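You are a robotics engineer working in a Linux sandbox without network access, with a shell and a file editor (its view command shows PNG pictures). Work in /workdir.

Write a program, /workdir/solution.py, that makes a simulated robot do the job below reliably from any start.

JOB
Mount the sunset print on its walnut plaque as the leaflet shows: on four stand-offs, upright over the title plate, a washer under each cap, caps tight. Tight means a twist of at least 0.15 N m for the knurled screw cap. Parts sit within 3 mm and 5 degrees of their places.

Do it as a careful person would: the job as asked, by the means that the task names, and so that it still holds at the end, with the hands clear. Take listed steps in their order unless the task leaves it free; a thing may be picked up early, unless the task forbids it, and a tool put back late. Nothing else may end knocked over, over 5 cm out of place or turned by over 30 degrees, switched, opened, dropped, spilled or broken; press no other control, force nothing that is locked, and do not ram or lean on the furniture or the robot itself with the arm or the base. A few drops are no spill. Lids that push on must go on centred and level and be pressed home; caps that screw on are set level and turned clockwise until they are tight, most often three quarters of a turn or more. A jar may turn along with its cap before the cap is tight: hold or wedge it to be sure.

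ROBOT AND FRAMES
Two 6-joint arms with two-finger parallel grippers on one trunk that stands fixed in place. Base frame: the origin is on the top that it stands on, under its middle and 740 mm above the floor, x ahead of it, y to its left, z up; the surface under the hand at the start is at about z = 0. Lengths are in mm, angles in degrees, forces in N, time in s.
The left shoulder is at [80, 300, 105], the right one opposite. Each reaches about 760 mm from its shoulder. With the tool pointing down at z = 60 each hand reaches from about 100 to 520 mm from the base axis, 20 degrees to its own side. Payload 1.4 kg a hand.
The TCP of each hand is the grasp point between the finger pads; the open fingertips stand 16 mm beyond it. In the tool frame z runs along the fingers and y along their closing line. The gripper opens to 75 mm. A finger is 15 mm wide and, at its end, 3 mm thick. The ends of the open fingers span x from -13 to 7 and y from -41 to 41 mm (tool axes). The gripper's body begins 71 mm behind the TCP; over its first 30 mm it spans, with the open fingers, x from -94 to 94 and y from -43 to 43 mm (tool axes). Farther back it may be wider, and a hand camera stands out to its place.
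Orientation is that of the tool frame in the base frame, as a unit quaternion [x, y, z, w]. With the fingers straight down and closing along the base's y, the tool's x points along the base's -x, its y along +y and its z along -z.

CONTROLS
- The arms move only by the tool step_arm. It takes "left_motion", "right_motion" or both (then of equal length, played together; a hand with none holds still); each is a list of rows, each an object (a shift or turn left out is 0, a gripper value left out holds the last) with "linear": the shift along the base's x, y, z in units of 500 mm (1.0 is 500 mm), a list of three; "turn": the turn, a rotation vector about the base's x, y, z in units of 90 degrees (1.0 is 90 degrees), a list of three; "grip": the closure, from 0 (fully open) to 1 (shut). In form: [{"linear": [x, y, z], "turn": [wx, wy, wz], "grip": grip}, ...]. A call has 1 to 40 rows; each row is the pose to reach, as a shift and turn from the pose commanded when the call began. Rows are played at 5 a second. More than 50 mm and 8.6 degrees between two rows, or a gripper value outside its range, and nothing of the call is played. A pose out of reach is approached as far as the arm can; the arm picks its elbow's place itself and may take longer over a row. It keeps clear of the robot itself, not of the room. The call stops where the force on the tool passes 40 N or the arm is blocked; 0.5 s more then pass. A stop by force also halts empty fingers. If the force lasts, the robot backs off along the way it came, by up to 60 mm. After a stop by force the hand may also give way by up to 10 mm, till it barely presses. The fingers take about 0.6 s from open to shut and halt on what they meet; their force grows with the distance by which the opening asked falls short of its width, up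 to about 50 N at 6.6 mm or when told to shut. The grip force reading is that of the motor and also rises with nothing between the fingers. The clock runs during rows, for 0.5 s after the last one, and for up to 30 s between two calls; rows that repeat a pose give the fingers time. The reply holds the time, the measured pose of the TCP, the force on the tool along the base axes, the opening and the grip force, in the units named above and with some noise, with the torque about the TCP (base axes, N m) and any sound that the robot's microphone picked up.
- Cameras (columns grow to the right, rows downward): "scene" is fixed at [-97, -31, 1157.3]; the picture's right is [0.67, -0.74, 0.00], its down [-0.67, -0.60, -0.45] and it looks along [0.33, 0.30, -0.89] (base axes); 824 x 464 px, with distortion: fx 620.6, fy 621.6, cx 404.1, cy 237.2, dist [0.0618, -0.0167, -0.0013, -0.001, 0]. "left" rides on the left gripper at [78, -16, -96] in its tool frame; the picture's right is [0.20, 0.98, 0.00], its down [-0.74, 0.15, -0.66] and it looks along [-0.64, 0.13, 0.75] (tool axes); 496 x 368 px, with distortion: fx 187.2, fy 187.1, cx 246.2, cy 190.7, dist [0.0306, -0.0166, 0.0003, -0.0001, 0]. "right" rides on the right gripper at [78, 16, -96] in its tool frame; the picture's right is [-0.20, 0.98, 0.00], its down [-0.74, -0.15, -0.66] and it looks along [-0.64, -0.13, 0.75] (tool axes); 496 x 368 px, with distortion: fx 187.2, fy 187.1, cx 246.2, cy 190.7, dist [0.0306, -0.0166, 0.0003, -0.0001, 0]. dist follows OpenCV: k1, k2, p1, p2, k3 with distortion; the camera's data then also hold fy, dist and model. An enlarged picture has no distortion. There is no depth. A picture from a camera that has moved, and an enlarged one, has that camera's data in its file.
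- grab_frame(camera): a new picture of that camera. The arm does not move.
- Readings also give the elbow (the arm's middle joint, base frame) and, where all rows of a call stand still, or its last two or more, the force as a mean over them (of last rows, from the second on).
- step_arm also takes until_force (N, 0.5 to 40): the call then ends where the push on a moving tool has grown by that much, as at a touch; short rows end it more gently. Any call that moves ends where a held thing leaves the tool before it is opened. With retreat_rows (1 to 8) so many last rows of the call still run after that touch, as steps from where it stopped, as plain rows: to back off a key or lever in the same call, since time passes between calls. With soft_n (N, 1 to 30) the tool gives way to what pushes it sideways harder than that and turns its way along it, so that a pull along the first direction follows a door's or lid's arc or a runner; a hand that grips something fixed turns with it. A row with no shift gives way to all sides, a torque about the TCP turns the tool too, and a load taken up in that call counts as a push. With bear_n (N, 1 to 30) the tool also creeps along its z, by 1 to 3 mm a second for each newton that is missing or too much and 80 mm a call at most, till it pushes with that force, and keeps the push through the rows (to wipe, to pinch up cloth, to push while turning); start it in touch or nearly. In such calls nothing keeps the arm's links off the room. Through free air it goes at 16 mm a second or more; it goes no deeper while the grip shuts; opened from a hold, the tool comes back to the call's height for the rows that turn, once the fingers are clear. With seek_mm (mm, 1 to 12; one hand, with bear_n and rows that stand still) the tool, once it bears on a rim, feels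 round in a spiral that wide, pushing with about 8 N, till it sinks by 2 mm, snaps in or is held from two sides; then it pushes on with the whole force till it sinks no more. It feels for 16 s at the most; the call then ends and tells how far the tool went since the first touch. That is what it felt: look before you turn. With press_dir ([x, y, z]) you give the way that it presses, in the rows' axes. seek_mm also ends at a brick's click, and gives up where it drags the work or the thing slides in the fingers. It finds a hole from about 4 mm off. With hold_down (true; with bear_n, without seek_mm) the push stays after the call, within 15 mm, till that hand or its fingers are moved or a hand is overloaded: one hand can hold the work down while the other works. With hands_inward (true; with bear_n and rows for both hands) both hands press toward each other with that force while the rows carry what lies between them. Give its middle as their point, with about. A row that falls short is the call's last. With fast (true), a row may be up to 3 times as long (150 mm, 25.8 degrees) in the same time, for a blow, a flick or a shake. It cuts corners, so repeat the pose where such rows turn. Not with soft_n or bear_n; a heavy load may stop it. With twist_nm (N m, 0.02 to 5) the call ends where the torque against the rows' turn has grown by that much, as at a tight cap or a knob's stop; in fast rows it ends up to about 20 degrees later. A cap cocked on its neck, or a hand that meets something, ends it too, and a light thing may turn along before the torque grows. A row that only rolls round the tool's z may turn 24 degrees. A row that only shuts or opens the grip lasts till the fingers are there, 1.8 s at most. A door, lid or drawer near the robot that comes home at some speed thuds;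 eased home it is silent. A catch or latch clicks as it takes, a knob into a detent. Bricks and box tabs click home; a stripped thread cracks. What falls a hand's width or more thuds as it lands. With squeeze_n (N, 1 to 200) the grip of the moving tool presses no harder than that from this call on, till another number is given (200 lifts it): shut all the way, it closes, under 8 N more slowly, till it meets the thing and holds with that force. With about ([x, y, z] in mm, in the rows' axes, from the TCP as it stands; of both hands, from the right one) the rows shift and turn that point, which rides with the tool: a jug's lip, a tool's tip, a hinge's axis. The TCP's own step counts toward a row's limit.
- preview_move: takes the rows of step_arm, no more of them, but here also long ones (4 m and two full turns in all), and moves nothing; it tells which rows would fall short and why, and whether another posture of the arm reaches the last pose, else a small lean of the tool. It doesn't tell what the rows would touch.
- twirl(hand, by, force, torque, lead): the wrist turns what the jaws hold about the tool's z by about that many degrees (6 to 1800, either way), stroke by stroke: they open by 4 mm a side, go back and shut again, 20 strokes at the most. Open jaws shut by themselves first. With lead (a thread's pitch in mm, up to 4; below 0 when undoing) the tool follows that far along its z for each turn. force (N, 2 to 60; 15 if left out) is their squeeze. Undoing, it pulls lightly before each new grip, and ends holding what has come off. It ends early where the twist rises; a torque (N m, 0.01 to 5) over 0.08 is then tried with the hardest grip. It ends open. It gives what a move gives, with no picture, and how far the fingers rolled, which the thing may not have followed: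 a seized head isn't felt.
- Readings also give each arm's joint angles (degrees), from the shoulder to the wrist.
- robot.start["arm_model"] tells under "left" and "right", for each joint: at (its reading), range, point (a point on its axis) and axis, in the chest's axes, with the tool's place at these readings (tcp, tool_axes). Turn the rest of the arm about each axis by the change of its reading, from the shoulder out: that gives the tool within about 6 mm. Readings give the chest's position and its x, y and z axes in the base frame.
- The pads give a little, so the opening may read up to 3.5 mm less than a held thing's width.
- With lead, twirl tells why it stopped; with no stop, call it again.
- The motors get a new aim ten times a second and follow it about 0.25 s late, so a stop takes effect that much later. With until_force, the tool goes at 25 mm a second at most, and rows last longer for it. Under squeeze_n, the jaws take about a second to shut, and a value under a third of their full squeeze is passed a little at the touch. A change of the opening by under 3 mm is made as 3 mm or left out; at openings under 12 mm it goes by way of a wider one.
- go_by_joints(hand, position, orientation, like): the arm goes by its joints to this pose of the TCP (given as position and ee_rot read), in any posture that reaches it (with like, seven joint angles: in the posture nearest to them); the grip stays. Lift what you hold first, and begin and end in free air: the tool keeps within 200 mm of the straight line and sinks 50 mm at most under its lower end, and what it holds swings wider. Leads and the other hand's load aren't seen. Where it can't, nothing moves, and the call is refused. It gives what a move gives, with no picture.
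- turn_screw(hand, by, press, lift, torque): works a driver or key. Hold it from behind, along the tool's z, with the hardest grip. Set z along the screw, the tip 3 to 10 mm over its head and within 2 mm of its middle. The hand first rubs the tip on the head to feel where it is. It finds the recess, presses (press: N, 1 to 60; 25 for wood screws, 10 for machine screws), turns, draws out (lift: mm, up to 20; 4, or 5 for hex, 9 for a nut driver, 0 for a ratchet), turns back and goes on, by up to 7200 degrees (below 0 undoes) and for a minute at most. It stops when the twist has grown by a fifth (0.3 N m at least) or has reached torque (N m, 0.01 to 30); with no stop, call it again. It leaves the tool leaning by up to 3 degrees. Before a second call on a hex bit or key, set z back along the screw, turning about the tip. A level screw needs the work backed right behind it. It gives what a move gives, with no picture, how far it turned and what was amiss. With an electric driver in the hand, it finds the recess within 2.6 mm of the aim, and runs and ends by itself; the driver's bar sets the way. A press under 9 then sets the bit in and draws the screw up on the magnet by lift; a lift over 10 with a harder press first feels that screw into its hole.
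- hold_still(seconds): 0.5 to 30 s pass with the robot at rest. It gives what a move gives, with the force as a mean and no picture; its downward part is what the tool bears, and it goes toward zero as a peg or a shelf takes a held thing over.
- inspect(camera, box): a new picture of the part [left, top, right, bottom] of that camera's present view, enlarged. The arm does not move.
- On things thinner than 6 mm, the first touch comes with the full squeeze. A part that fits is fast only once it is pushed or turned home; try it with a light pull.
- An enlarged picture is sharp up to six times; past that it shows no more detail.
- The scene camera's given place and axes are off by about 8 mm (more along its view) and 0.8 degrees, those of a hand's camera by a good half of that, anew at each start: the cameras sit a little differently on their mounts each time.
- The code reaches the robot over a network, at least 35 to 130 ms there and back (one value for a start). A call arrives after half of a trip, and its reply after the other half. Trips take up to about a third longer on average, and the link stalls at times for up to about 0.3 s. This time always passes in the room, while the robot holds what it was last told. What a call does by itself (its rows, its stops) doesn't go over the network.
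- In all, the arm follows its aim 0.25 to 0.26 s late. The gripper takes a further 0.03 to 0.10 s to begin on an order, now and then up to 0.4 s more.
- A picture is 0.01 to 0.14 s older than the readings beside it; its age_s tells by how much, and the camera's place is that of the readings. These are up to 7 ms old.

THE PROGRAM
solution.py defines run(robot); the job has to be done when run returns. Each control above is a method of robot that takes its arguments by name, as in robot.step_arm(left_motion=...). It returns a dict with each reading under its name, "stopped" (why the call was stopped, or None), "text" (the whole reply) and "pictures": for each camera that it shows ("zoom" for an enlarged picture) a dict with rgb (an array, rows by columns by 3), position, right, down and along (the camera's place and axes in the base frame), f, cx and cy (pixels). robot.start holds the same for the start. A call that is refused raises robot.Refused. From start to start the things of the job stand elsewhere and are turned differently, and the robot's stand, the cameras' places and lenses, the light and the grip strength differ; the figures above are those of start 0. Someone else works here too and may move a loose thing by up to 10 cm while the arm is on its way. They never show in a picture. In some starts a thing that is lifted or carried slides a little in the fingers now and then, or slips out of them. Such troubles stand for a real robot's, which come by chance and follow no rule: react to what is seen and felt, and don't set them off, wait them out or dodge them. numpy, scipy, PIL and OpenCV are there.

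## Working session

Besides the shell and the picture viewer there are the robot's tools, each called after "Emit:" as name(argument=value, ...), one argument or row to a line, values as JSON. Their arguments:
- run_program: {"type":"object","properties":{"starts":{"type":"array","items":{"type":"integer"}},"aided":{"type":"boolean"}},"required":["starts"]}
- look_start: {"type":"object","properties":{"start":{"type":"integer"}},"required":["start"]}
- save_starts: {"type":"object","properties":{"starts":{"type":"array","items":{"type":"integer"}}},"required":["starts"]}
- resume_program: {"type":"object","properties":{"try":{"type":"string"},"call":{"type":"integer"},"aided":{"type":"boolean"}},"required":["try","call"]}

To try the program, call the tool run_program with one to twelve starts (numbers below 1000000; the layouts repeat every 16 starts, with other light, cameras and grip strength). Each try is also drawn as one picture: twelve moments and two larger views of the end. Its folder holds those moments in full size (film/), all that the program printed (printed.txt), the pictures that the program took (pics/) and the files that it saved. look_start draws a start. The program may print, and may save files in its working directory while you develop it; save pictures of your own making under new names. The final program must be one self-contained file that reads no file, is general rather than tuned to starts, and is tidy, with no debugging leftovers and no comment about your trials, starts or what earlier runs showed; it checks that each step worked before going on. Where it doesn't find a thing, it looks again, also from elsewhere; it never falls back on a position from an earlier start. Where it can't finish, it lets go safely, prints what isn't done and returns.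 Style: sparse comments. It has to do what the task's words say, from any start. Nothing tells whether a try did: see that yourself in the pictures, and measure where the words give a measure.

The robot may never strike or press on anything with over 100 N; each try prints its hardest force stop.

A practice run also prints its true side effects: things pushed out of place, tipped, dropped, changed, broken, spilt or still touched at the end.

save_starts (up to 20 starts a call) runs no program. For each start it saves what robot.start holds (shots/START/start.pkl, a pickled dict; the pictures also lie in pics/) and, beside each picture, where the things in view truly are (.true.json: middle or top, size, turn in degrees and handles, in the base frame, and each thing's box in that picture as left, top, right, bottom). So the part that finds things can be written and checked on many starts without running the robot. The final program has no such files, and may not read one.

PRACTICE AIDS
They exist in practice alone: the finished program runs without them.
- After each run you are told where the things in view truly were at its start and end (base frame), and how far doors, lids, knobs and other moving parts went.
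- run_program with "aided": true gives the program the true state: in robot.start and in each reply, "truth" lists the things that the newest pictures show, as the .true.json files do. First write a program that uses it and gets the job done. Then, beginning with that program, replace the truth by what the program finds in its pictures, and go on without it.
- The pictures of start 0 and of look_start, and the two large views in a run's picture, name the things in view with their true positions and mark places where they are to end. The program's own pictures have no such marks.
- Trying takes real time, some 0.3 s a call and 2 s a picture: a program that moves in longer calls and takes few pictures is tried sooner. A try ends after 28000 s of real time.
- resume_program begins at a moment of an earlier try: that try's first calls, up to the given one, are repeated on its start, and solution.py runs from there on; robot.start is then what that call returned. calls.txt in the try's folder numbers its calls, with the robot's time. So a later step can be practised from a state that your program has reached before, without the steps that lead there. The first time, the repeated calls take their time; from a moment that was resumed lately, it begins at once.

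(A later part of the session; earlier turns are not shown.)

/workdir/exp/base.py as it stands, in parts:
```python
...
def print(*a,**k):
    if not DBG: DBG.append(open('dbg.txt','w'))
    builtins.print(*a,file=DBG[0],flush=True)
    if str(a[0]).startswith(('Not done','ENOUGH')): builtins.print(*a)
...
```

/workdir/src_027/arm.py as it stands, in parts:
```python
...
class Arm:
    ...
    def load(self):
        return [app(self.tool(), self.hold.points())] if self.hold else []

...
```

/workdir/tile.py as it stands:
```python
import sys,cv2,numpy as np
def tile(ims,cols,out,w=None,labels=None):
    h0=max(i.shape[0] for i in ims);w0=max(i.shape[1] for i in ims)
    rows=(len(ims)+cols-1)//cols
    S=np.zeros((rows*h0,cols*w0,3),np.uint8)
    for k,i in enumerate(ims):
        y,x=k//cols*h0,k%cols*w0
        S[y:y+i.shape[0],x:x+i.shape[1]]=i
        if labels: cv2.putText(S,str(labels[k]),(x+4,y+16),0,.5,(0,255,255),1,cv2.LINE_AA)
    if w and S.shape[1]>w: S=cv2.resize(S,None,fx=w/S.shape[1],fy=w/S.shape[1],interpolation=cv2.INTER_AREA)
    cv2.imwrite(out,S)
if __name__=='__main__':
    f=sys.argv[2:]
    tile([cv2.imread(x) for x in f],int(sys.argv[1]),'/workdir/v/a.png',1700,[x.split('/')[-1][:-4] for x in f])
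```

```bash
cd /workdir; cat exp/base.py exp/full.py; cat dev.py | head -80
```

```text
import pickle,time,traceback,os,io,sys,glob
np.set_printoptions(precision=2,suppress=True,linewidth=170)
T0=time.time();LIMIT=45;CAPS=4
class Enough(Exception): pass
import builtins
DBG=[]
def print(*a,**k):
    if not DBG: DBG.append(open('dbg.txt','w'))
    builtins.print(*a,file=DBG[0],flush=True)
    if str(a[0]).startswith(('Not done','ENOUGH')): builtins.print(*a)
class Log:
    def __init__(s,robot):
        s.r=robot; s.log=[]; s.start=robot.start; s.Refused=robot.Refused; s.tag=None; s.truth={}; s.keep=[]
        s.log.append(dict(name='start',args={},out={k:v for k,v in robot.start.items() if k!='pictures'},tag=None)); s.first=0; s.imgs={}
    def __getattr__(s,n):
        def f(**k):
            if time.time()-T0>LIMIT*60: raise Enough('real time is up')
            try: o=getattr(s.r,n)(**k)
            except s.Refused as e:
                s.log.append(dict(name=n,args=k,out=None,tag=str(e)));print('  ! refused',e);raise
            for t in o.get('truth') or []: s.truth[(t['name'],tuple(t['centre']))]=t
            s.log.append(dict(name=n,args=k,out={a:b for a,b in o.items() if a!='pictures'},tag=s.tag))
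            if o['stopped'] or 'out of reach' in o['text']: print('  !',s.n(),n,o['stopped'],[l[:200] for l in o['text'].split('\n') if 'reach' in l])
            for l in o['text'].split('\n'):
                if 'sound' in l or 'heard' in l: print('  ~',s.n(),l[:150])
            return o
        return f
    def n(s): return s.first+len(s.log)-1
    def stash(s,tag,v,keep=False,**k):
        if not keep: v.source.place(v)
        d={a:b for a,b in v.__dict__.items() if a not in('source','img','rgb','open')}
        d['jpg']=cv2.imencode('.png',v.rgb)[1];d['mask']=cv2.imencode('.png',v.open.astype(np.uint8))[1]
        s.keep.append(dict(tag=tag,view=d,lens=v.source.lens() if hasattr(v.source,'lens') else None,call=s.n(),**k))
    def save(s):
        pickle.dump(s.log,open('log.pkl','wb'));pickle.dump((s.keep,list(s.truth.values())),open('keep.pkl','wb'))
    def names(s): return {id(v):k for k,v in globals().items() if isinstance(v,(type,Kind,type(run))) and getattr(v,'__module__',None)==run.__module__ or k in('PRINT','UP')}
    def checkpoint(s,tag,state):
        names=s.names()
        class P(pickle.Pickler):
            def persistent_id(_,o):
                if o is s: return 'robot'
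                if isinstance(o,np.ndarray) and o.dtype==np.uint8 and o.ndim==3:
                    if id(o) not in s.imgs:
                        s.imgs[id(o)]=(o,f'ck_img{len(s.imgs)}.png');cv2.imwrite(s.imgs[id(o)][1],o)
                    return s.imgs[id(o)][1]
                return names.get(id(o))
        S=state[0] if isinstance(state,tuple) else state
        with open(f'ck_{s.n()}_{tag}.pkl','wb') as f: P(f).dump(state)
        if tag!=s.tag: print(f'== {tag} call {s.n()} cpu {time.process_time():.0f} real {(time.time()-T0)/60:.1f}')
        s.tag=tag
        if tag=='Caps' and state[1][0][1].placed is None and 4-len(state[1][0][1].studs)>=CAPS: raise Enough('caps')
    def restore(s,path):
        class U(pickle.Unpickler):
            def persistent_load(_,k): return s if k=='robot' else cv2.imread(os.path.dirname(path)+'/'+k) if k.endswith('.png') else globals()[k]
        s.first=int(os.path.basename(path).split('_')[1])
        return U(open(path,'rb')).load()
def _get(v):
    d=dict(v.__dict__);del d['img'];d['open']=np.packbits(v.open>0);return d
def _set(v,d):
    v.__dict__.update(d)
    if 'img' not in d: v.img=(v.rgb*v.gain).astype(np.float32);v.open=np.unpackbits(v.open)[:v.h*v.w].reshape(v.h,v.w).astype(np.float32)
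def _copy(v):
    c=View.__new__(View);c.__dict__.update(v.__dict__);return c
View.__getstate__,View.__setstate__,View.__copy__=_get,_set,_copy
real_run=globals().get('run')
def run(robot):
    r=Log(robot)
    try: main(r)
    except Enough as e: print('ENOUGH',e,r.n(),f'{(time.time()-T0)/60:.0f} min')
    except Exception: print(traceback.format_exc());raise
    finally: print('END',r.n(),f'{(time.time()-T0)/60:.1f} min cpu {time.process_time():.0f}');r.save()
def show(tag,o): print('>>',tag,'|',' / '.join(l for l in o['text'].split('\n') if not l.startswith(('right_','chest','left_elbow','left_joint','left_ee','left_pos')))[:500])
UNTIL=0;LIMIT=80
def main(r): real_run(r)
import json,pickle,glob,os,sys,time
for f in 'kin cam edge things belief arm find parts room scene hands sheet caps'.split()+os.environ.get('MORE','').split():
    exec(compile(open(f'/workdir/src/{f}.py').read(),f'/workdir/src/{f}.py','exec'))
from tile import tile
np.set_printoptions(precision=2,suppress=True,linewidth=170)
def loadpic(path):
    d=json.load(open(path[:-4]+'.json'));d['rgb']=cv2.imread(path)[:,:,::-1].copy();return d
def load(path): return View(loadpic(path))
def draw(v,T,model,z=2,im=None,col=(255,255,0)):
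    if im is None: im=cv2.resize((v.rgb[:,:,::-1]*(.6+.4*v.open[...,None])).astype(np.uint8),None,fx=z,fy=z,interpolation=cv2.INTER_CUBIC)
    eye=app(inv(T),v.T[:3,3])
    for e in model(eye,v):
        if not len(e.P):continue
        P,_=e.seen_from(eye);px=v.pix(app(inv(v.T)@T,P))
        for p in px[v.clear(px)]: cv2.circle(im,tuple(np.round(((p+.5)*z-.5)*16).astype(int).tolist()),14,col,-1,cv2.LINE_AA,4)
    return im
class Fake: pass
def survey_data(d):
    """arms and views of a logged survey run"""
    L=pickle.load(open(d+'/log.pkl','rb'));r=Fake();r.start=dict(L[0]['out']);r.start['pictures']={c:loadpic(f'{d}/pics/000_{c}.png') for c in ('left','right')}
    B=Belief();arms={s:Arm(r,s,B) for s in ('left','right')};views={s:[arms[s].make_view(r.start['pictures'][s])] for s in arms}
    files={s:sorted(glob.glob(f'{d}/pics/*_{s}.png'))[1:] for s in arms};cmd={s:a.chain.fk(a.q) for s,a in arms.items()};truth={}
    for e in L:
        for t in e['out'].get('truth') or []: truth[(t['name'],tuple(t['centre']))]=t
        if e['name']=='step_arm':
            for s,a in arms.items():
                if s+'_motion' in e['args']:
                    w=e['args'][s+'_motion'][-1];cmd[s]=moved(cmd[s],np.r_[vec(*w['linear'])*500,vec(*w['turn'])*90]);a.aim=a.chain.ik(cmd[s]);a.note(e['out'])
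        if e['name']=='grab_frame':
            s=e['args']['camera'];p=loadpic(files[s].pop(0));a=arms[s];a.q=a.chain.ik(View(p).T@inv(a.mount));views[s].append(a.make_view(p))
    return r,B,arms,views,list(truth.values())
def unstash(k):
    v=View.__new__(View);v.__dict__.update(k['view']);v.rgb=cv2.imdecode(v.jpg,1);v.open=cv2.imdecode(v.mask,0).astype(np.float32);v.img=(v.rgb*v.gain).astype(np.float32);return v
def _set(v,d):
    v.__dict__.update(d)
    if 'img' not in d: v.img=(v.rgb*v.gain).astype(np.float32);v.open=np.unpackbits(v.open)[:v.h*v.w].reshape(v.h,v.w).astype(np.float32)
def _copy(v):
    c=View.__new__(View);c.__dict__.update(v.__dict__);return c
View.__setstate__,View.__copy__=_set,_copy
def ck(run,tag='Mounting',n=0):
    fs=sorted(glob.glob(f'/workdir/runs/{run}/ck_*_{tag}.pkl'),key=lambda f:int(f.split('ck_')[1].split('_')[0])) if isinstance(tag,str) else glob.glob(f'/workdir/runs/{run}/ck_{tag}_*.pkl')
    path=fs[n]
    class U(pickle.Unpickler):
        def persistent_load(_,k): return Fake() if k=='robot' else cv2.imread(os.path.dirname(path)+'/'+k) if k.endswith('.png') else globals().get(k,Fake)
    return U(open(path,'rb')).load()
RUNS={0:'023_start16',2:'022_start2',3:'023_start19',4:'023_start20',5:'023_start21',6:'022_start6',7:'023_start23',8:'022_start8',9:'023_start25',11:'023_start27',12:'023_start28',14:'023_start30',15:'023_start31'}
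def layout(s):
    if s in RUNS: return ck(RUNS[s])[0]
    S=ck({1:'023_start17',10:'023_start26',13:'022_start13'}[s],'Hardware',-1)[0];S.stack=[39.]*4;S.parts=[p for p in S.parts if p.kind is not BARREL];return S
```

```bash
cd /workdir; cat src/hands.py
```

```text
PAD, TIPS, OPEN, LEAN = vec(-1., 0., 11.), vec((5., 0., 16.), (-5., 0., 16.), (-14.6, 0., 8.)), 40., 33.


class Hold:
    """A round part in the fingers: its middle in the tool frame, and the lean of the tool that sets it upright."""

    def __init__(self, kind, T):
        axis = T[:3, 2] * (-1 if kind is not CAP and T[2, 2] > 0 else 1)
        self.kind, self.middle, self.lean = kind, T[:3, 3], math.degrees(math.atan2(-axis[0], -axis[2]))
        self.taken, self.snags, self.depth, self.weight = self.held(), 0, 0., .35 * (kind is not WASHER)
        self.stud = None

    def held(self):
        return pose(down(0, self.lean).T, self.middle)

    def points(self):
        return app(self.held(), self.kind.hull())

    def foot(self):
        return app(self.held(), (0., 0., -self.kind.height / 2))

    def tool(self, foot, yaw, lean=None):
        """The tool's pose that puts the part's foot here."""
        R = down(yaw, self.lean if lean is None else lean)
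        return pose(R, foot - R @ self.foot())

    def outlook(self, top, yaw):
        """A pose over this stud in which the part does not hide it from the camera."""
        ahead = max(0., 18 - 20 * math.tan(math.radians(36 + self.lean)))
        return self.tool(top + rz(yaw) @ vec(ahead, 0., 20.), yaw)

    def measure(self, arm, view):
        """Finds in a picture how the part sits in the fingers. Tells whether it was made out."""
        arm.place(view)
        view = view.bare().covered(arm.hulls(), .2)
        view.T = arm.lens()
        best = first = track([view], self.kind.model, self.taken, doubt((2.5, 1., 1.), (.5, .7, .5)), (14, 14, 7, 3, 2), self.held())
        for tilt in (0., 22., -22., 45., -45.)[:0 if first.share() > .85 else 5 if self.kind is WASHER else 1]:
            fit = track([view], self.kind.model, self.held() @ pose(ry(tilt)), doubt((6., 2., 3.), (.5, 9., .5)), (40, 14, 7, 3, 2))
            best = max(best, fit, key=lambda f: f.share() + .1 * (f is first))
        if best.share() > .6:
            now = Hold(self.kind, best.T)
            self.middle, self.lean, self.taken = now.middle, now.lean, self.taken if best is first else now.taken
        print(f'    held {first.share():.2f} {best.share():.2f}', self.middle, f'{self.lean:.1f}')  #D
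        return best.share() > .6

    def aim(self, arm, top):
        """Where the foot seems to be when it is on this stud's top; the pictures tell depth less well than direction."""
        return top + self.depth * unit(top - (arm.tool() @ arm.lens())[:3, 3])


def grasps(part, ground):
    """Tool poses that would hold a part by its flanks, each with a cost."""
    flat = part.kind is WASHER
    for yaw in heading(part.axis) + np.arange(0., 360., 15.):
        ahead, across, up = part.axis @ rz(yaw)
        tilt, skew = -math.degrees(math.atan2(ahead, up)), max(0., abs(across) - .12) / .12
        for lean in ([0., 12., -12., 22., -22., LEAN, -LEAN, 42., -42.] + [tilt] * (10 < abs(tilt) < LEAN + 4)) * int(skew < 3):
            R = down(yaw, lean)
            p = part.middle + (2 * UP if flat else part.axis * (up > .5)) - R @ PAD
            lift = max(0., ground + (.2 if flat else 2.5) - (TIPS @ R.T + p)[:, 2].min())
            for extra in (0.,) if flat else (0., 3., 5.5):
                yield (lean / 24) ** 2 + ((lift + extra) / 3.5) ** 2 + skew ** 2, pose(R, p + UP * (lift + extra))


class Hardware:
    """Brings the small parts of one kind to the studs."""
    ENTERED = 4.4

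    def __init__(self, scene, kind):
        self.scene, self.kind, self.studs, self.placed = scene, kind, [0, 1, 2, 3], []
        self.trying, self.failed = [], []

    def step(self):
        """Does what comes next. Tells whether every stud has its part."""
        arm, self.trying = self.scene.holder(), []
        if self.placed:
            self.check(self.placed[0])
            self.placed.pop(0)
        elif arm is None:
            self.pick()
        else:
            _, k, yaw = self.seating(arm, arm.hold)
            arm.hold.snags += 1
            if k is None or arm.hold.snags > 3:
                self.set_down(arm)
            else:
                self.seat(arm, k, yaw)
                self.release(arm, k)
        return not self.studs and not self.placed

    def release(self, arm, k):
        self.studs.remove(k)
        self.scene.stack[k] += self.kind.height
        self.placed = [k] + [j for j in range(4) if j != k and self.kind is WASHER and not self.studs]
        self.let_go(arm)

    def recover(self):
        """A part that has left the fingers on its way to a stud is looked for on that stud first."""
        self.failed, self.trying, arm = self.failed + self.trying, [], self.scene.holder()
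        if arm and arm.width < self.kind.radius and arm.hold.stud in self.studs:
            self.release(arm, arm.hold.stud)
        self.scene.recover()

    def again(self, arm, p, yaw):
        """A cost for going back to where something went wrong, most of all in the same way."""
        return sum(1. + 2. * (a is arm and abs(wrap(y - yaw)) < 40) for a, q, y in self.failed if math.dist(q[:2], p[:2]) < 15)

    def give_up(self):
        if arm := self.scene.holder():
            self.set_down(arm)

    def seating(self, arm, hold):
        """The cheapest way to put a part that is held like this on a stud: cost, stud and yaw."""
        scene, best = self.scene, (np.inf, None, None)
        for k in self.studs * int(-LEAN - 4 < hold.lean < 26 and self.floor(hold) < STUDS[0, 2] - 4.2):
            top = scene.stud(k)
            scene.furnish(arm, top, idle=False)
            for yaw in range(0, 360, 15):
                tools = [hold.tool(vec(*top[:2], self.drop(hold, k)), yaw), hold.outlook(top, yaw)]
                if (q := arm.solve(tools[0])) is not None:
                    cost = .4 - .4 * math.cos(math.radians(yaw - heading(scene.plaque.pose()[:3, 3] - top)))
                    cost += (hold.lean / 24) ** 2 + abs(abs(q[5]) - 65) / 90 + self.again(arm, top, yaw) / 2
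                    if cost < best[0]:
                        best = min(best, (cost + scene.strain(arm, tools, OPEN), k, yaw), key=lambda b: b[0])
        return best

    def floor(self, hold):
        """How low the part's foot may go. A fingertip that touched a corner of the loose print would make it flip."""
        tips = ((TIPS - hold.foot()) @ down(0, hold.lean).T)[:, 2].min()
        return (PLAQUE[2] if self.kind is BARREL else SEAT[2]) + 2.3 - tips

    def drop(self, hold, k):
        """The height of the part's foot at which it is let go."""
        return 46.5 if self.kind is CAP else max(self.scene.stack[k] + 4.5, self.floor(hold))

    def plan(self, parts, arms):
        """The cheapest grasp of one of these parts, counting what must follow: cost, arm, part and tool pose."""
        scene, best, seats = self.scene, (np.inf, None, None, None), {}
        for part, arm in itertools.product(parts, arms):
            in_the_way = any(math.dist(part.middle[:2], scene.stud(k)[:2]) < 15 for k in self.studs)
            for cost, T in sorted(grasps(part, scene.support(part.middle)), key=lambda g: g[0]):
                q = arm.solve(T)
                if arm.chain.room(q) < 3:
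                    continue
                cost += np.abs(q - arm.q).max() / 150 + 1.5 * self.again(arm, part.middle, facing(T)) - 6 * in_the_way
                if cost > best[0]:
                    continue
                hold = Hold(self.kind, inv(T) @ along(part.axis, part.middle))
                if (key := (arm, round(hold.lean / 3))) not in seats:
                    seats[key] = min(self.seating(arm, hold)[0], 4.5 + max(0., abs(hold.lean) - LEAN) / 8)
                if (cost := cost + seats[key]) < best[0]:
                    scene.furnish(arm, part.middle, idle=False)
                    cost += scene.strain(arm, [arm.over(T, h) for h in (0, 12, 25)], OPEN)
                    best = min(best, (cost, arm, part, T), key=lambda b: b[0])
        return best

    def above(self, arm, T):
        """Joint angles from which to look at a grasp before making it."""
        self.scene.furnish(arm)
        goals = [q for h in (45, 35, 25) if (q := leaning(arm, arm.over(T, h))) is not None]
        return max(goals, key=lambda q: min(6., self.scene.room.clearance(arm, [q], OPEN)[0]), default=None)

    def pick(self):
        scene = self.scene
        parts = [part for part in scene.parts if part.kind is self.kind and part.votes[self.kind] > .45]
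        cost, arm, part, T = self.plan(parts, scene.arms)
        if part is None:
            parts = [part for part in scene.parts if not part.examined and (part.kind is WASHER) == (self.kind is WASHER)]
            cost, arm, part, T = self.plan(parts, scene.arms)
        if part is None:
            scene.search()
            raise Setback(f'no {self.kind.name} can be seen and reached')
        print('pick', self.kind.name, arm.side, part.middle, f'{cost:.1f} of {len(parts)}')  #D
        scene.park(scene.other(arm))
        for _ in range(3):
            self.trying = [(arm, part.middle, facing(T))]
            scene.travel(arm, self.above(arm, T), OPEN)
            if not self.examine(arm, part):
                return
            before, T = T, self.plan([part], [arm])[3]
            if T is None:
                raise Setback('a part cannot be grasped')
            if stride(T, before) < 30:
                break
        arm.slide(arm.over(T, 22), within=2.5)
        arm.slide(T, within=1.5)
        arm.grip(0., 6, squeeze_n=45)
        print(f'  shut {arm.width:.1f}', gap(arm.tool(), T), arm.force)  #D
        if abs(arm.width + 1 - 2 * self.kind.radius) > 2.5:
            arm.grip(OPEN)
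            raise Setback('the fingers missed the ' + self.kind.name)
        held = inv(arm.tool()) @ along(part.axis, part.middle)
        arm.hold = Hold(self.kind, shifted(held, (0., -held[1, 3], 0.)))
        scene.parts.remove(part)
        arm.rise(45.)

    def examine(self, arm, part):
        """Takes a close look at where and how a part lies. Tells whether it is of the right kind."""
        scene, kind = self.scene, self.kind
        wide = arm.look()
        for thing in scene.things:
            scene.follow(thing, wide)
        close, best = arm.zoom(part.middle, 75), None
        top, rest = part.middle + UP * kind.height / 2, scene.resting(part.middle)
        for px in rounds(close, top, 34)[:2] + [close.project(top)]:
            fit = examine(close, px, rest, [BARREL, CAP] if kind is BARREL else [kind])
            best = fit if best is None or fit.worth > best.worth else best
            if best.worth > .8:
                break
        print(f'  seen {best.kind.name} {best.worth:.2f}', best.T[:3, 3] - part.middle, best.T[:3, 2])  #D
        arm.robot.stash('examine', close, T=best.T, kind=best.kind.name)  #D
        if best.worth < .6:
            if best.worth < .35 or self.again(arm, part.middle, 0.):
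                scene.parts.remove(part)
            scene.list_parts([wide])
            raise Setback(f'the {kind.name} cannot be made out where it was')
        part.middle, part.axis, part.weight = best.T[:3, 3], best.T[:3, 2], 9.
        part.votes, part.examined = {best.kind: 9.}, True
        if best.kind is not CAP and part.axis[2] < 0:
            part.axis = -part.axis
        scene.list_parts([wide])
        return best.kind is kind

    def spots(self, arm):
        """Free places on the table, those handiest for the arm at the plaque first."""
        scene = self.scene
        scene.furnish()
        middle = scene.plaque.pose()[:3, 3]
        near = min(scene.arms, key=lambda a: np.linalg.norm(a.chain.base - middle))
        P = Map(16, (90, 560), (-500, 800)).xy.reshape(-1, 2)
        free = scene.room.distance(np.pad(P, ((0, 0), (0, 2))) + (0, 0, 2, 0))
        cost = sum((np.maximum(np.abs(np.linalg.norm(P - a.chain.base[:2], axis=1) - 300) - 110, 0) / 40) ** 2 for a in (near, arm))
        cost += np.linalg.norm(P - arm.tool()[:2, 3], axis=1) / 300 + np.maximum(70 - free, 0) / 10
        return P[np.argsort(cost + 99 * (free < 30))[:60:3]]

    def set_down(self, arm):
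        """Stands the held part on the table as upright as can be, to take it again in a better way."""
        scene, hold, best = self.scene, arm.hold, (np.inf, None, None)
        for n, spot in enumerate(self.spots(arm)):
            scene.furnish(arm, idle=False)
            for yaw, lean in itertools.product(range(0, 360, 30), {np.clip(hold.lean, -m, m) for m in (22., LEAN, 42.)}):
                R = down(yaw, lean)
                low = min((hold.points() @ R.T)[:, 2].min() - 1., (TIPS @ R.T)[:, 2].min() - 1.5)
                T = pose(R, vec(*(spot - (R @ hold.middle)[:2]), -low))
                if (cost := n / 6 + ((hold.lean - lean) / 14) ** 2) < best[0]:
                    cost += scene.strain(arm, [T, shifted(T, 30 * UP)], OPEN)
                    best = min(best, (cost, T, hold.lean - lean), key=lambda b: b[0])
        _, T, tilt = best
        if T is None:
            raise Setback('there is no room to set a part down')
        print('set down', app(T, hold.middle), tilt)  #D
        scene.travel(arm, self.above(arm, T))
        arm.slide(shifted(T, 12 * UP), within=2.)
        arm.slide(T, within=1.5)
        part = Part(app(arm.tool(), hold.middle))
        part.middle[2], part.votes = self.kind.height / 2, {self.kind: 9.}
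        self.let_go(arm)
        scene.parts.append(part)

    def let_go(self, arm):
        arm.hold = None
        arm.grip(OPEN, 3)
        arm.rise(45.)

    def sight(self, arm, k):
        """Looks at the stud and the held part. Tells whether the part was made out."""
        if arm.width < self.kind.radius:
            raise Setback(f'the {self.kind.name} has left the fingers')
        close = self.scene.sight(arm, k)
        seen = arm.hold.measure(arm, close)
        arm.robot.stash('sight', close, H=arm.hold.held(), kind=self.kind.name, k=k, stack=list(self.scene.stack), mounted=self.scene.mounted, plaque=self.scene.plaque.pose())  #D
        print('    miss', arm.misses(arm.hold.foot()[None], self.scene.stud(k))[0])  #D
        return seen

    def seat(self, arm, k, yaw):
        scene, hold, lean = self.scene, arm.hold, arm.hold.lean
        print('seat', k, yaw, f'{hold.lean:.1f}')  #D
        self.trying, hold.stud = [(arm, scene.stud(k), yaw)], k
        scene.travel(arm, arm.solve(hold.outlook(scene.stud(k), yaw)))
        self.sight(arm, k)
        depths = [0.]
        for aside in vec((0, 0, 0), (0, 0, 0), (0, 1.3, 0), (0, -1.3, 0), (1.3, 0, 0), (-1.3, 0, 0)) @ rz(-yaw):
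            if abs(hold.lean - lean) > 7:
                raise Setback(f'the {self.kind.name} has turned in the fingers')
            arm.slide(hold.tool(scene.stud(k) + 5 * UP, yaw), within=2.)
            for _ in range(3):
                arm.line_up(hold.foot()[None], hold.aim(arm, scene.stud(k)) + aside, 4.5, .45)
                self.sight(arm, k)
                if np.linalg.norm(arm.misses(hold.foot()[None], hold.aim(arm, scene.stud(k)) + aside)[0, :2]) < .6:
                    break
            if self.thread(arm, k, depths):
                if app(arm.tool(), hold.foot())[2] > self.drop(hold, k) + 2:
                    arm.slide(hold.tool(vec(*scene.stud(k)[:2], self.drop(hold, k)), yaw), 6.)
                return
            arm.dip(hold.foot(), scene.stud(k)[2] + 7.)
        raise Setback(f'the {self.kind.name} does not go on the stud')

    def thread(self, arm, k, depths):
        """Lowers the part, and tells whether the stud has gone into it. depths: how far down it seemed in the tries before."""
        hold, lean, top = arm.hold, arm.hold.lean, STUDS[k, 2]
        enough = min(self.ENTERED + max(-1.2, min(depths)), top - self.floor(hold) - .8)
        for depth in (5.5, 8.):
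            arm.dip(hold.foot(), max(hold.aim(arm, self.scene.stud(k))[2] - depth, self.floor(hold)), top + 1.5)
            felt = top - app(arm.tool(), hold.foot())[2]
            known = self.sight(arm, k)
            seen = self.scene.stud(k) - app(arm.tool(), hold.foot())
            print(f'  dip {felt:.1f}', seen, arm.aim - arm.q, arm.force)  #D
            if abs(hold.lean - lean) > 12 or self.kind is WASHER and not known:
                return False
            if (felt + seen[2]) / 2 > enough:
                return np.linalg.norm(seen[:2]) < 3
            if (felt + seen[2]) / 2 < enough - 1.8 and self.kind is WASHER:
                break
        if abs(hold.lean - lean) < 4:
            depths.append(seen[2])
            hold.depth += .7 * (np.clip(1.2 * seen[2], -3., 3.) - hold.depth)
        return False

    def height(self, arm, k, close, z, play):
        """How high the middle of the part on this stud is, about z; None if the picture shows no such part."""
        T = pose(p=vec(*self.scene.stud(k)[:2], z))
        fit = track([close], self.kind.model, T, doubt(play, 1.), (20, 10, 5, 2))
        arm.robot.stash('check', close, T=fit.T, kind=self.kind.name)  #D
        print(f'  check {fit.share():.2f} {fit.hits()} z {fit.T[2, 3]:.1f}', gap(fit.T, T))  #D
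        return fit.T[2, 3] if fit.share() > .5 and np.linalg.norm(gap(fit.T, T)[:2]) < 4 else None

    def check(self, k):
        """Makes sure that the part rests on its stud, if need be from several places."""
        scene, z = self.scene, self.scene.stack[k] - self.kind.height / 2
        for arm in scene.arms:
            if math.dist(arm.tool()[:3, 3], scene.stud(k)) < 70:
                if self.height(arm, k, arm.zoom(scene.stud(k), 75), z, (1.5, 1.5, .7)):
                    return
        for _ in range(2):
            arm = scene.regard(scene.arms, scene.stud(k)[None], 165.)
            if self.height(arm, k, scene.sight(arm, k), z, (1., 1., .7)):
                return
        self.missing(arm, k, z - self.kind.height / 2)

    def missing(self, arm, k, stack):
        """Searches for a part that should be on this stud; it may be leaning against it."""
        self.studs.append(k)
        self.scene.stack[k], self.placed = stack, []
        self.scene.search([arm])
        if all(math.dist(part.middle[:2], self.scene.stud(k)[:2]) > 15 for part in self.scene.parts):
            self.scene.parts.append(part := Part(self.scene.stud(k) - UP))
            part.votes = {self.kind: 1.}
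        raise Setback(f'the {self.kind.name} is not on its stud')
```

```bash
cd /workdir; cat src/caps.py src/job.py; cat runs/027_start92/dbg.txt | cut -c1-200 | tail -150
```

```text
class Caps(Hardware):
    """Sets the caps on the studs and screws them down."""
    ENTERED, START, HOME, THREAD, FIRM = 2.4, 52.6, 49., 1340., .36

    def __init__(self, scene):
        super().__init__(scene, CAP)
        self.turned, self.first, self.stalls, self.tried = 0., None, 0, []

    def release(self, arm, k):
        self.turned, self.first, self.stalls, self.tried = 0., None, 0, []
        self.scene.stack[k] = self.START - CAP.height / 2
        super().release(arm, k)

    def around(self, k, yaw, lean=0., z=51.5):
        R = down(yaw, lean)
        return pose(R, vec(*self.scene.stud(k)[:2], z) - R @ PAD)

    def arc(self, arm, k, lean):
        """The longest run of yaws, clockwise, through which this arm can turn the cap."""
        self.scene.furnish(arm, self.scene.stud(k), idle=False)
        best, run, roll = [], [], None
        for yaw in range(720, 0, -10):
            T = self.around(k, yaw, lean)
            if self.scene.strain(arm, [T], OPEN, 4.) > 1.2:
                run = []
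                continue
            roll, last = arm.solve(T)[5], roll
            run = (run if run and abs(roll - last) < 40 else []) + [yaw]
            best = max(best, run, key=len)
        spare = max(0, len(best) - 21) // 2
        return best[spare:spare + 21]

    def swing(self, arm, k, lean, start, end, z, pace, **options):
        """Turns the hand about the stud."""
        yaws = np.linspace(start, end, int(abs(end - start) / 2.5) + 2)
        arm.follow([arm.solve(self.around(k, yaw, lean, z)) for yaw in yaws], pace, **options)

    def stroke(self, arm, k, lean, start, end):
        """Grips the cap, turns it and goes back: fast with a grip that would slip, near the end slowly. Tells whether it is tight."""
        slow = self.turned + start - end > self.THREAD - 250
        arm.grip(0., 5, squeeze_n=200 if slow else 35)
        if abs(arm.width + 1 - 2 * CAP.radius) > 3:
            raise Setback('the fingers missed the cap')
        try:
            self.swing(arm, k, lean, start, end, 50., 34. if slow else 85., twist_nm=.2, fast=not slow)
            resisted = arm.torque[2] > .2
        except Stopped:
            resisted = True
        turned = (start - facing(arm.tool()) + 30) % 360 - 30
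        print(f'  stroke {slow} {resisted} w {arm.width:.1f} turned {turned:.0f} of {self.turned:.0f}', arm.aim - arm.q, arm.force, arm.torque, app(arm.tool(), PAD) - self.scene.stud(k))  #D
        self.turned += turned
        tight = resisted and arm.width > CAP.radius and self.withstands(arm, k, lean, start - turned)
        arm.grip(OPEN, 3)
        if resisted:
            arm.settle()
        self.swing(arm, k, lean, start - turned, start, 51.5, 85., fast=True)
        return tight

    def withstands(self, arm, k, lean, yaw):
        """Twists on in small steps with the hardest grip, till the wrist bears well over the twist that is asked or the fingers slip."""
        arm.grip(0., 2, squeeze_n=200)
        most, self.stalls = 0., self.stalls + 1
        for ahead in range(2, 21, 2):
            arm.follow([arm.solve(self.around(k, yaw - ahead, lean, 50.))])
            print(f'   twist {ahead} {wrap(yaw - facing(arm.tool())):.1f} {arm.torque[2]:.2f}')  #D
            most = max(most, arm.torque[2])
            if most > self.FIRM or ahead > 5 and arm.torque[2] < max(.13, most - .08):
                break
        return most > max(.23, self.FIRM - .04 * self.stalls)

    def level(self, arm, k):
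        z = self.height(arm, k, self.scene.sight(arm, k), self.START - 3.6 * min(1., self.turned / self.THREAD), (.6, .6, 3.))
        self.first = self.first or z
        return z

    def check(self, k):
        """Turns the cap until it is tight and has come down."""
        scene = self.scene
        ways = [(arm, lean, self.arc(arm, k, lean)) for arm in scene.arms for lean in (0., 12., -12.)]
        arm, lean, yaws = max(ways, key=lambda w: min(len(w[2]), 15) - abs(w[1]) / 3 - 2 * (w[0] in scene.parked) - 4 * self.tried.count(w[:2]))
        self.tried.append((arm, lean))
        print('tighten', k, arm.side, lean, yaws[:1], len(yaws))  #D
        if len(yaws) < 4:
            raise Setback('there is no room to turn a cap')
        scene.park(scene.other(arm))
        scene.travel(arm, leaning(arm, self.around(k, yaws[0], lean, 85.)), OPEN)
        seen, self.first = self.level(arm, k), self.first
        for z in (66., 51.5):
            arm.slide(self.around(k, yaws[0], lean, z), 6., within=1.5)
        if self.level(arm, k) is None and seen is None:
            self.missing(arm, k, SEAT[2] + WASHER.height)
        for n in itertools.count(1):
            if self.turned > 2 * self.THREAD or n > 40:
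                raise Setback('a cap does not get tight')
            tight = self.stroke(arm, k, lean, yaws[0], yaws[-1])
            if tight or n % 4 == 0:
                z = self.level(arm, k)
                if tight and z and (z < self.first - 2 or z < self.HOME + 1.5):
                    break
            arm.slide(self.around(k, yaws[0], lean), within=2.)
        scene.stack[k] = self.HOME + CAP.height / 2
        arm.rise(30.)


class Survey:
    """Finds the plaque, the print, the board and the small parts."""

    def __init__(self, scene):
        self.scene, self.todo = scene, list(scene.arms)

    def step(self):
        scene = self.scene
        if self.todo:
            scene.survey(self.todo[0])
            scene.park(self.todo.pop(0))
            return False
        if not (scene.plaque.known and scene.print.known):
            scene.search()
            raise Setback('the plaque or the print is not to be seen')
        scene.rest = shifted(scene.print.pose(), -PRINT[2] * UP)
        view = scene.overhead.look()
        for thing in sorted(scene.things, key=lambda thing: -thing.known * thing.shown(view)):
            if thing.known:
                fit = thing.watch(view)
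                print('  overhead', thing.top, scene.belief.x[thing.at], fit and (round(fit.share(), 2), int(fit.hits())))  #D
        print('  parts', [(p.kind.name[0], *p.middle[:2].round().astype(int).tolist(), round(float(max(p.votes.values())), 1)) for p in scene.parts], 'wall', scene.room.wall)  #D
        return True

    def recover(self):
        self.scene.recover()

    def give_up(self):
        pass


def carry_out(stage, setbacks=10):
    """Runs a stage to its end. Gives the last setback if it cannot be finished."""
    trouble, last = False, 'too many tries'
    for _ in range(60):
        try:
            if trouble:
                trouble = False
                stage.recover()
            stage.scene.robot.checkpoint(type(stage).__name__, STATE)  #D
            if stage.step():
                return None
        except (Setback, stage.scene.robot.Refused) as why:
            trouble, last, setbacks = True, why, setbacks - 1
            print('SETBACK', why, traceback.extract_tb(why.__traceback__)[1:][-3:] and [f.name for f in traceback.extract_tb(why.__traceback__)[1:]])  #D
            if setbacks < 0:
                break
    return last


def finish(scene, stages):
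    global STATE  #D
    STATE = scene, stages  #D
    while stages and not (why := carry_out(stages[0][1])):
        stages.pop(0)
        if len(stages) < UNTIL: return  #D
    if stages:
        print(f'Not done: {", ".join(name for name, _ in stages)} ({why}).')
        with contextlib.suppress(Setback, scene.robot.Refused):
            stages[0][1].recover()
        with contextlib.suppress(Setback, scene.robot.Refused):
            stages[0][1].give_up()
    for arm in scene.arms:
        with contextlib.suppress(Setback, scene.robot.Refused):
            scene.lift(arm)
            scene.park(arm)


def run(robot):
    scene = Scene(robot)
    finish(scene, [('finding the parts', Survey(scene)), ('the stand-offs', Hardware(scene, BARREL)),
                   ('the print', Mounting(scene)), ('the washers', Hardware(scene, WASHER)), ('the caps', Caps(scene))])
    held 0.96 0.96 [-2.03  0.34 10.73] -11.7
    miss [ 0.51  0.38 -3.32]
  dip 3.8 [0.07 0.03 3.32] [ 0.42  1.44  0.18 -0.08 -0.7  -0.52] [ 0.  -0.5  4. ]
tighten 0 left 0.0 [510] 21
    plaque (np.float64(0.95), 232) [ 0.22 -0.28  0.  ] [-0.39  0.76 -0.95 -0.38 -0.26  0.03]
  check 0.95 76 z 52.2 [-0.52  0.25 -0.4  -1.05 -1.42 -0.02]
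    plaque (np.float64(0.9), 172) [-0.17  0.09  0.  ] [-0.2   0.57 -0.89 -0.36 -0.25  0.03]
  check 0.81 65 z 53.3 [ 0.15  0.06  0.71 -0.41 -2.    0.05]
  stroke False False w 20.7 turned 200 of 0 [ 0.27 -1.18  0.82  0.77 -0.64  1.14] [2.2 0.9 0.9] [ 0.07 -0.08  0.07] [0.21 0.55 0.33]
  stroke False False w 20.7 turned 200 of 200 [ 0.4  -1.28  1.07  0.38  0.39  1.33] [3.1 0.2 0.1] [ 0.15 -0.15  0.03] [-0.02  0.42  0.2 ]
  stroke False False w 20.7 turned 199 of 399 [ 0.16 -1.24  0.99  0.36 -0.14  1.27] [2.7 0.6 0.7] [ 0.15 -0.04  0.05] [-0.4  -0.18 -0.41]
  stroke False False w 20.4 turned 200 of 599 [ 0.26 -0.86  0.82  0.5  -0.67  1.09] [3.8 1.  1.5] [-0.01  0.12  0.08] [-0.64  0.61  0.86]
    plaque (np.float64(0.74), 145) [-0.39 -0.07  0.  ] [ 0.88  0.07 -0.17 -0.44 -0.02 -0.1 ]
  check 0.83 67 z 51.3 [ 0.66 -0.14  0.86 -0.02 -1.8   0.04]
  stroke False False w 21.0 turned 199 of 799 [ 0.19 -0.9   0.78  0.79  0.49  1.26] [2.4 2.  1.3] [ 0.03 -0.08  0.06] [-0.37  0.52  0.27]
  stroke True False w 20.4 turned 200 of 998 [ 0.18 -0.84  0.68  0.57  0.46  0.58] [2.4 1.2 1.7] [-0.14  0.11  0.09] [-1.13  0.97  0.35]
  stroke True False w 20.2 turned 199 of 1198 [ 0.1  -1.17  0.96  0.38 -0.15  1.43] [1.4 1.1 1. ] [ 0.12 -0.23  0.07] [-0.62 -0.2  -0.34]
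  ! 458 step_arm stopped in row 10 (left hand): the torque grew by the amount asked; the commanded pose is now the measured one []
  stroke True True w 20.7 turned 47 of 1397 [0. 0. 0. 0. 0. 0.] [1.  0.8 0.6] [ 0.    0.19 -0.22] [-1.09 -0.42  0.29]
   twist 2 0.2 0.13
   twist 4 0.5 0.29
   twist 6 2.4 0.29
   twist 8 4.1 0.37
    plaque (np.float64(0.73), 141) [-0.08 -0.2   0.  ] [ 0.1   0.53 -0.97 -0.39 -0.06 -0.12]
  check 0.81 65 z 49.2 [ 0.05  0.11  0.15 -0.7  -1.83 -0.01]
pick cap left [370.05  20.29  14.  ] 1.6 of 2
  seen cap 0.13 [-22.63  -8.23   4.84] [-0.1   0.94  0.34]
SETBACK the cap cannot be made out where it was ['step', 'pick', 'examine']
pick cap left [322.09  62.19  14.  ] 1.7 of 2
  seen cap 0.99 [0.08 0.75 1.19] [0.02 0.   1.  ]
  shut 20.4 [-0.38 -0.15  0.48  0.03 -0.03 -0.19] [ 1.9 -0.2  5.2]
seat 2 75 0.8
    plaque (np.float64(0.85), 302) [-0.19 -0.05  0.  ] [ 1.25  0.16 -0.18 -0.07  0.24  0.  ]
    held 0.81 0.97 [-1.47  0.39 16.34] 5.2
    miss [-4.19  3.33 19.14]
    plaque (np.float64(0.87), 243) [ 0.18 -0.11  0.  ] [ 1.02  0.33  0.28 -0.18  0.25 -0.02]
    held 0.96 0.96 [-0.9   0.28 15.47] 5.1
    miss [-0.85 -0.81  5.08]
    plaque (np.float64(0.83), 246) [-0.01 -0.03  0.  ] [ 0.96  0.33  0.26 -0.2   0.25 -0.01]
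    held 1.00 1.00 [-0.88  0.31 15.46] 5.2
    miss [-0.08 -0.07  4.88]
    plaque (np.float64(0.81), 224) [-0.06  0.02  0.  ] [ 0.99  0.3   0.35 -0.21  0.24 -0.01]
    held 0.75 0.94 [-0.17  0.05 14.71] 9.1
    miss [ 0.28 -1.5  -2.  ]
  dip 2.8 [0.12 1.59 2.  ] [-0.32  1.66  0.36 -0.42  0.75 -0.47] [-0.8  0.7  5.8]
tighten 2 left 0.0 [470] 21
    plaque (np.float64(0.92), 205) [-0.01 -0.06  0.  ] [ 0.75  0.4  -0.15 -0.02  0.05 -0.06]
  check 0.94 76 z 52.8 [-0.23  0.09  0.16 -0.25  1.19  0.14]
    plaque (np.float64(0.91), 124) [0.18 0.03 0.  ] [ 0.47  0.36 -0.02 -0.04  0.02 -0.05]
  check 0.89 71 z 53.0 [-0.32 -0.36  0.39 -2.33 -1.27  0.05]
  stroke False False w 20.7 turned 200 of 0 [-0.38 -1.07  0.99  0.43 -0.4   1.2 ] [3.3 0.9 0.9] [-0.03 -0.16  0.08] [-0.35 -0.25  0.3 ]
  stroke False False w 20.7 turned 200 of 200 [-0.22 -0.82  0.87  0.48  0.75  1.07] [ 3.  -0.2  1.1] [-0.07 -0.04  0.06] [ 0.15 -1.1   0.87]
  stroke False False w 21.0 turned 200 of 400 [-0.27 -0.78  1.    0.37  0.56  1.08] [ 3.3 -0.3  1.1] [-0.07  0.02  0.05] [ 0.31 -0.46  1.69]
  stroke False False w 20.4 turned 200 of 600 [-0.3  -1.07  0.88  0.54  0.42  0.89] [2.2 0.7 0. ] [ 0.   -0.09  0.06] [ 0.38 -0.17 -0.06]
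    plaque (np.float64(0.86), 130) [ 0.3  -0.06  0.  ] [-0.62  0.28 -0.08 -0.17 -0.05 -0.11]
  check 0.86 70 z 50.9 [-0.61 -0.34  0.48 -2.16 -0.49  0.05]
  stroke False False w 20.7 turned 200 of 800 [-0.59 -1.04  1.05  0.33 -0.52  0.98] [2.4 1.1 1.4] [-0.1  -0.12  0.03] [0.65 1.24 0.9 ]
  stroke True False w 20.7 turned 200 of 999 [-0.52 -0.83  0.81  0.66 -0.46  0.95] [3.2 1.5 0.8] [ 0.01 -0.05  0.1 ] [0.47 0.93 0.64]
  stroke True False w 20.2 turned 200 of 1199 [-0.4  -0.82  0.75  0.59  0.54  0.63] [4.5 0.7 1.4] [-0.1   0.06  0.03] [0.18 0.67 0.5 ]
  ! 542 step_arm stopped in row 9 (left hand): the torque grew by the amount asked; the commanded pose is now the measured one []
  stroke True True w 20.4 turned 43 of 1399 [0. 0. 0. 0. 0. 0.] [2.  0.3 1.2] [ 0.02  0.1  -0.19] [-0.37  0.11  0.77]
   twist 2 0.1 0.13
   twist 4 0.5 0.30
   twist 6 2.2 0.32
   twist 8 4.3 0.37
    plaque (np.float64(0.9), 123) [ 0.11 -0.12  0.  ] [-0.22  0.39 -0.15 -0.17 -0.06 -0.06]
  check 0.89 71 z 49.0 [-0.76 -0.28 -0.04 -2.39 -1.86  0.1 ]
pick cap left [331.5 112.2  14. ] 1.8 of 1
  seen cap 0.93 [3.03 1.07 0.64] [ 0.02 -0.    1.  ]
  seen cap 0.95 [0.06 0.19 0.08] [ 0.02 -0.01  1.  ]
  shut 20.7 [-1.05 -0.1   0.32 -0.3  -0.04 -0.11] [-0.1  0.   3.9]
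seat 3 315 -0.3
    plaque (np.float64(0.78), 302) [-0.45  0.04  0.  ] [ 1.04  0.11 -0.05 -0.22  0.14 -0.08]
    held 0.65 0.90 [-1.34  0.63 15.42] 5.5
    miss [ 3.43 -0.09 20.61]
    plaque (np.float64(0.83), 244) [ 0.34 -0.2   0.  ] [ 0.77  0.2   0.11 -0.19  0.19  0.01]
    held 0.90 0.90 [-0.98  0.3  14.74] 5.1
    miss [-1.17 -0.23  2.66]
    plaque (np.float64(0.81), 244) [-0.02  0.06  0.  ] [ 0.74  0.17  0.4  -0.14  0.18  0.01]
    held 0.90 0.90 [-1.28  0.42 15.1 ] 5.1
    miss [0.11 0.16 4.23]
    plaque (np.float64(0.82), 245) [-0.18  0.01  0.  ] [ 0.78  0.19  0.52 -0.1   0.16  0.  ]
    held 1.00 1.00 [-0.73  0.37 14.03] 5.0
    miss [-0.42  0.12  1.36]
  dip -0.2 [ 0.24 -0.24 -1.36] [ 0.35  2.17  0.05 -0.27 -0.54  0.85] [-2.  -2.7  4.4]
    plaque (np.float64(0.84), 245) [-0.03 -0.17  0.  ] [ 0.79  0.29  0.66 -0.09  0.14  0.  ]
    held 0.88 0.88 [-1.28  0.69 14.99] 6.2
    miss [ 0.44  0.99 -3.41]
  dip -1.0 [ 0.03 -0.68  3.41] [ 0.36  1.84  0.36 -0.46 -0.74  0.75] [-0.8 -2.2  6.1]
    plaque (np.float64(0.81), 245) [ 0.41 -0.31  0.  ] [ 0.56  0.44  0.65 -0.04  0.14  0.04]
    held 0.77 0.96 [-0.5   0.42 13.89] 9.0
    miss [-0.61  0.33  3.75]
    plaque (np.float64(0.78), 239) [-0.05  0.19  0.  ] [ 0.55  0.23  0.82 -0.02  0.14  0.04]
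    held 0.96 0.96 [-0.31  0.26 13.66] 9.3
    miss [ 1.01 -0.66  3.85]
    plaque (np.float64(0.81), 245) [-0.02 -0.05  0.  ] [ 0.59  0.24  0.86 -0.07  0.12  0.06]
    held 0.96 0.96 [-0.44  0.37 13.79] 9.7
    miss [ 1.35 -1.22  1.43]
  dip -1.5 [-1.53  1.1  -1.43] [ 0.21  2.51  0.49 -0.68 -0.69  0.58] [-3.4 -2.1  7. ]
    plaque (np.float64(0.81), 245) [-0.09 -0.03  0.  ] [ 0.62  0.25  0.98 -0.09  0.09  0.07]
    held 0.94 0.94 [-0.35  0.39 13.7 ] 9.8
    miss [ 1.35 -1.05  1.35]
  dip -1.1 [-1.52  0.93 -1.35] [ 0.2   3.09  0.54 -0.74 -0.7   0.57] [-2.2 -3.   8.3]
SETBACK the cap has turned in the fingers ['step', 'seat']
seat 3 105 9.8
  sought anew 20.0 [0. 0. 0. 0. 0. 0.]
    plaque (np.float64(0.5), 129) [-0.33 -0.    0.  ] [ 0.56  0.1  -0.31 -0.02  0.23 -0.08]
    held 0.93 0.93 [-0.32  0.36 13.79] 10.0
    miss [-0.21 -2.65 18.14]
    plaque (np.float64(0.58), 87) [ 0.33 -0.08  0.  ] [-0.11  0.18 -0.6  -0.    0.2  -0.1 ]
    held 0.94 0.94 [-0.3   0.26 13.63] 9.8
    miss [-0.53  0.14  3.61]
    plaque (np.float64(0.59), 85) [ 0.16 -0.02  0.  ] [-0.37  0.2  -0.81 -0.01  0.17 -0.12]
    held 0.88 0.88 [-0.24  0.34 13.64] 9.6
    miss [-0.43 -0.33  2.26]
    plaque (np.float64(0.64), 86) [ 0.09 -0.    0.  ] [-0.42  0.21 -0.79 -0.03  0.19 -0.13]
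    held 0.73 0.96 [ 0.3   0.08 12.78] 12.5
    miss [-0.59 -0.6  -2.78]
  dip 3.6 [0.94 0.89 2.78] [ 0.16  1.62 -0.15 -0.22  0.57  0.68] [-2.5 -3.2  2.5]
tighten 3 left 0.0 [500] 21
    plaque (np.float64(0.76), 175) [-0.25 -0.12  0.  ] [ 0.37  0.31 -0.21 -0.22 -0.12  0.01]
  check 0.91 74 z 52.1 [-0.59  0.21 -0.51 -1.58 -0.46  0.1 ]
    plaque (np.float64(0.97), 84) [-0.21  0.    0.  ] [ 0.59  0.35 -0.26 -0.31 -0.14  0.02]
  check 0.89 71 z 53.0 [ 0.06  0.1   0.43 -0.52 -1.71  0.11]
  stroke False False w 20.7 turned 199 of 0 [-0.44 -1.24  0.56 -0.28 -0.28  1.31] [2.8 2.4 1.5] [ 0.02 -0.13  0.06] [-0.15  0.45 -0.08]
  stroke False False w 21.0 turned 200 of 199 [-0.47 -1.55  1.06 -1.01 -0.09  1.09] [2.1 1.4 0.8] [-0.04 -0.05  0.08] [-0.68  0.99  0.35]
  stroke False False w 20.7 turned 199 of 399 [-0.4  -1.23  0.77 -0.71 -0.19  1.3 ] [2.  1.  1.5] [ 0.1  -0.06  0.08] [-1.15  1.51  1.  ]
  stroke False False w 20.7 turned 199 of 599 [-0.5  -1.21  0.69 -0.61 -0.34  1.23] [1.5 2.  0.3] [-0.01 -0.13  0.05] [-0.6   0.82  0.48]
    plaque (np.float64(0.98), 85) [ 0.   -0.17  0.  ] [ 0.02  0.33 -0.04 -0.25 -0.2   0.01]
  check 0.91 73 z 50.9 [ 0.27 -0.01  0.48 -0.4  -1.8   0.03]
  stroke False False w 21.0 turned 199 of 798 [-0.28 -1.43  0.84 -0.71  0.07  1.73] [2.  1.9 0.5] [ 0.02 -0.15  0.04] [-0.69  0.51  0.3 ]
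  stroke True False w 20.2 turned 200 of 997 [-0.44 -1.14  0.72 -0.8  -0.33  0.88] [1.7 2.6 0.5] [-0.26  0.14  0.07] [-0.6   0.33  1.02]
  stroke True False w 20.4 turned 199 of 1197 [-0.51 -1.35  0.8  -0.7  -0.35  1.46] [1.4 3.  0.9] [ 0.02 -0.18  0.08] [-0.82  1.01  0.24]
  stroke True False w 20.7 turned 200 of 1397 [-0.52 -1.07  0.46 -0.52 -0.32  0.8 ] [2.6 2.3 1.1] [-0.06  0.02  0.04] [-0.86  0.71  0.25]
    plaque (np.float64(0.99), 85) [-0.21 -0.13  0.  ] [ 0.48  0.34 -0.2  -0.18 -0.18 -0.02]
  check 0.89 71 z 48.7 [ 0.22 -0.07 -0.29 -0.84 -1.09  0.12]
  stroke True False w 20.2 turned 200 of 1597 [-0.37 -1.33  0.75 -0.59  0.43  1.02] [2.4 3.2 1.3] [-0.19  0.14  0.06] [-0.29  0.45  0.33]
  stroke True False w 20.4 turned 200 of 1796 [-0.54 -1.3   0.63 -0.54 -0.32  0.96] [2.4 3.6 1.5] [-0.06  0.08  0.05] [-0.53  1.04 -0.31]
  stroke True False w 20.7 turned 200 of 1996 [-0.6  -1.32  0.73 -0.74 -0.2   0.85] [3.8 2.  0.9] [-0.13  0.13  0.08] [-0.82  0.72 -0.09]
  stroke True False w 20.2 turned 199 of 2196 [-0.6  -1.38  0.8  -0.7  -0.25  1.42] [2.1 1.9 0.5] [ 0.12 -0.1   0.08] [-0.99  1.05 -0.02]
    plaque (np.float64(0.96), 81) [-0.17 -0.02  0.  ] [ 0.4   0.09 -0.21 -0.13 -0.1  -0.03]
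  check 0.90 72 z 46.5 [ 0.21 -0.04 -2.53 -0.43 -1.59  0.01]
  ! 707 step_arm stopped in row 20 (left hand): the torque grew by the amount asked; the commanded pose is now the measured one []
  stroke True True w 20.4 turned 108 of 2395 [0. 0. 0. 0. 0. 0.] [0.3 0.4 0.3] [-0.11  0.02 -0.29] [-1.95  1.57  0.26]
   twist 2 -0.3 0.09
   twist 4 -0.2 0.29
   twist 6 0.8 0.40
    plaque (np.float64(0.99), 87) [-0.14 -0.15  0.  ] [ 0.4   0.46 -0.3  -0.22 -0.2  -0.02]
  check 0.93 74 z 46.0 [ 0.21  0.14 -2.97 -0.35 -1.84  0.04]
END 718 62.4 min cpu 63
```

```bash
cd /workdir; cat show.py; cat > t20.py <<'E'
import pickle,sys,numpy as np
np.set_printoptions(precision=1,suppress=True,linewidth=170)
run=sys.argv[1];name=sys.argv[2];a=int(sys.argv[3]) if len(sys.argv)>3 else 0;b=int(sys.argv[4]) if len(sys.argv)>4 else 9999
L=pickle.load(open(f'runs/{run}/log.pkl','rb'))
last={}
for i,e in enumerate(L):
    if not e['out']: continue
    for t in e['out'].get('truth') or []:
        if any(n in t['name'] for n in name.split(',')):
            c=np.array(t['centre']);key=t['name']
            if key not in last or np.linalg.norm(last[key]-c)>.4:
                if a<=i<=b: print(i,e['name'],e['tag'],t['name'],c,{k:v for k,v in t.items() if k in('tilt','turn')})
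                last[key]=c
E
python3 - <<'E'
import pickle
L=pickle.load(open('/workdir/runs/027_start92/log.pkl','rb'))
for i in range(600,640):
    e=L[i]
    if e['out'] and e['out'].get('truth'):
        print(i,e['name']);
        for t in e['out']['truth']: print('   ',{k:v for k,v in t.items() if k!='box'})
        break
E
```

```text
import sys
exec(open('/workdir/dev.py').read())
def keep(run): return pickle.load(open(f'/workdir/runs/{run}/keep.pkl','rb'))[0]
def pic(k,z=1.5):
    v=unstash(k);t=k['tag']
    K={'barrel':BARREL,'washer':WASHER,'cap':CAP}
    im=None
    if t in('examine','check','cap'): im=draw(v,k['T'],K[k['kind']].model,z)
    if t=='sight':
        im=draw(v,k['plaque'],lambda e,w:plaque_model(e,w,k['stack'],k['mounted']),z) if k['plaque'] is not None else draw(v,np.eye(4),lambda e,w:[],z)
        w=v.bare();w.T=k['lens'];im=draw(w,k['H'],K[k['kind']].model,z,im,(0,0,255))
    if t=='lost': im=draw(v,k['plaque'],lambda e,w:plaque_model(e,w,k['stack'],k['mounted']),z)
    if t in('sheet','seated'):
        im=draw(v,k['P'],print_model,z)
        if k['plaque'] is not None: im=draw(v,k['plaque'],lambda e,w:plaque_model(e,w,k['stack'],False),z,im,(0,0,255))
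    if im is None: im=draw(v,np.eye(4),lambda e,w:[],z)
    return im
if __name__=='__main__':
    Ks=[k for k in keep(sys.argv[1]) if k['tag'] in sys.argv[2].split(',')]
    print([(i,k['call']) for i,k in enumerate(Ks)])
    if len(sys.argv)>3:
        idx=eval('np.r_['+sys.argv[3]+']');cols=int(sys.argv[4]) if len(sys.argv)>4 else 3
        tile([pic(Ks[i]) for i in idx],cols,'/workdir/v/a.png',1700,[f"{i} {Ks[i]['tag']} {Ks[i]['call']}" for i in idx])
```

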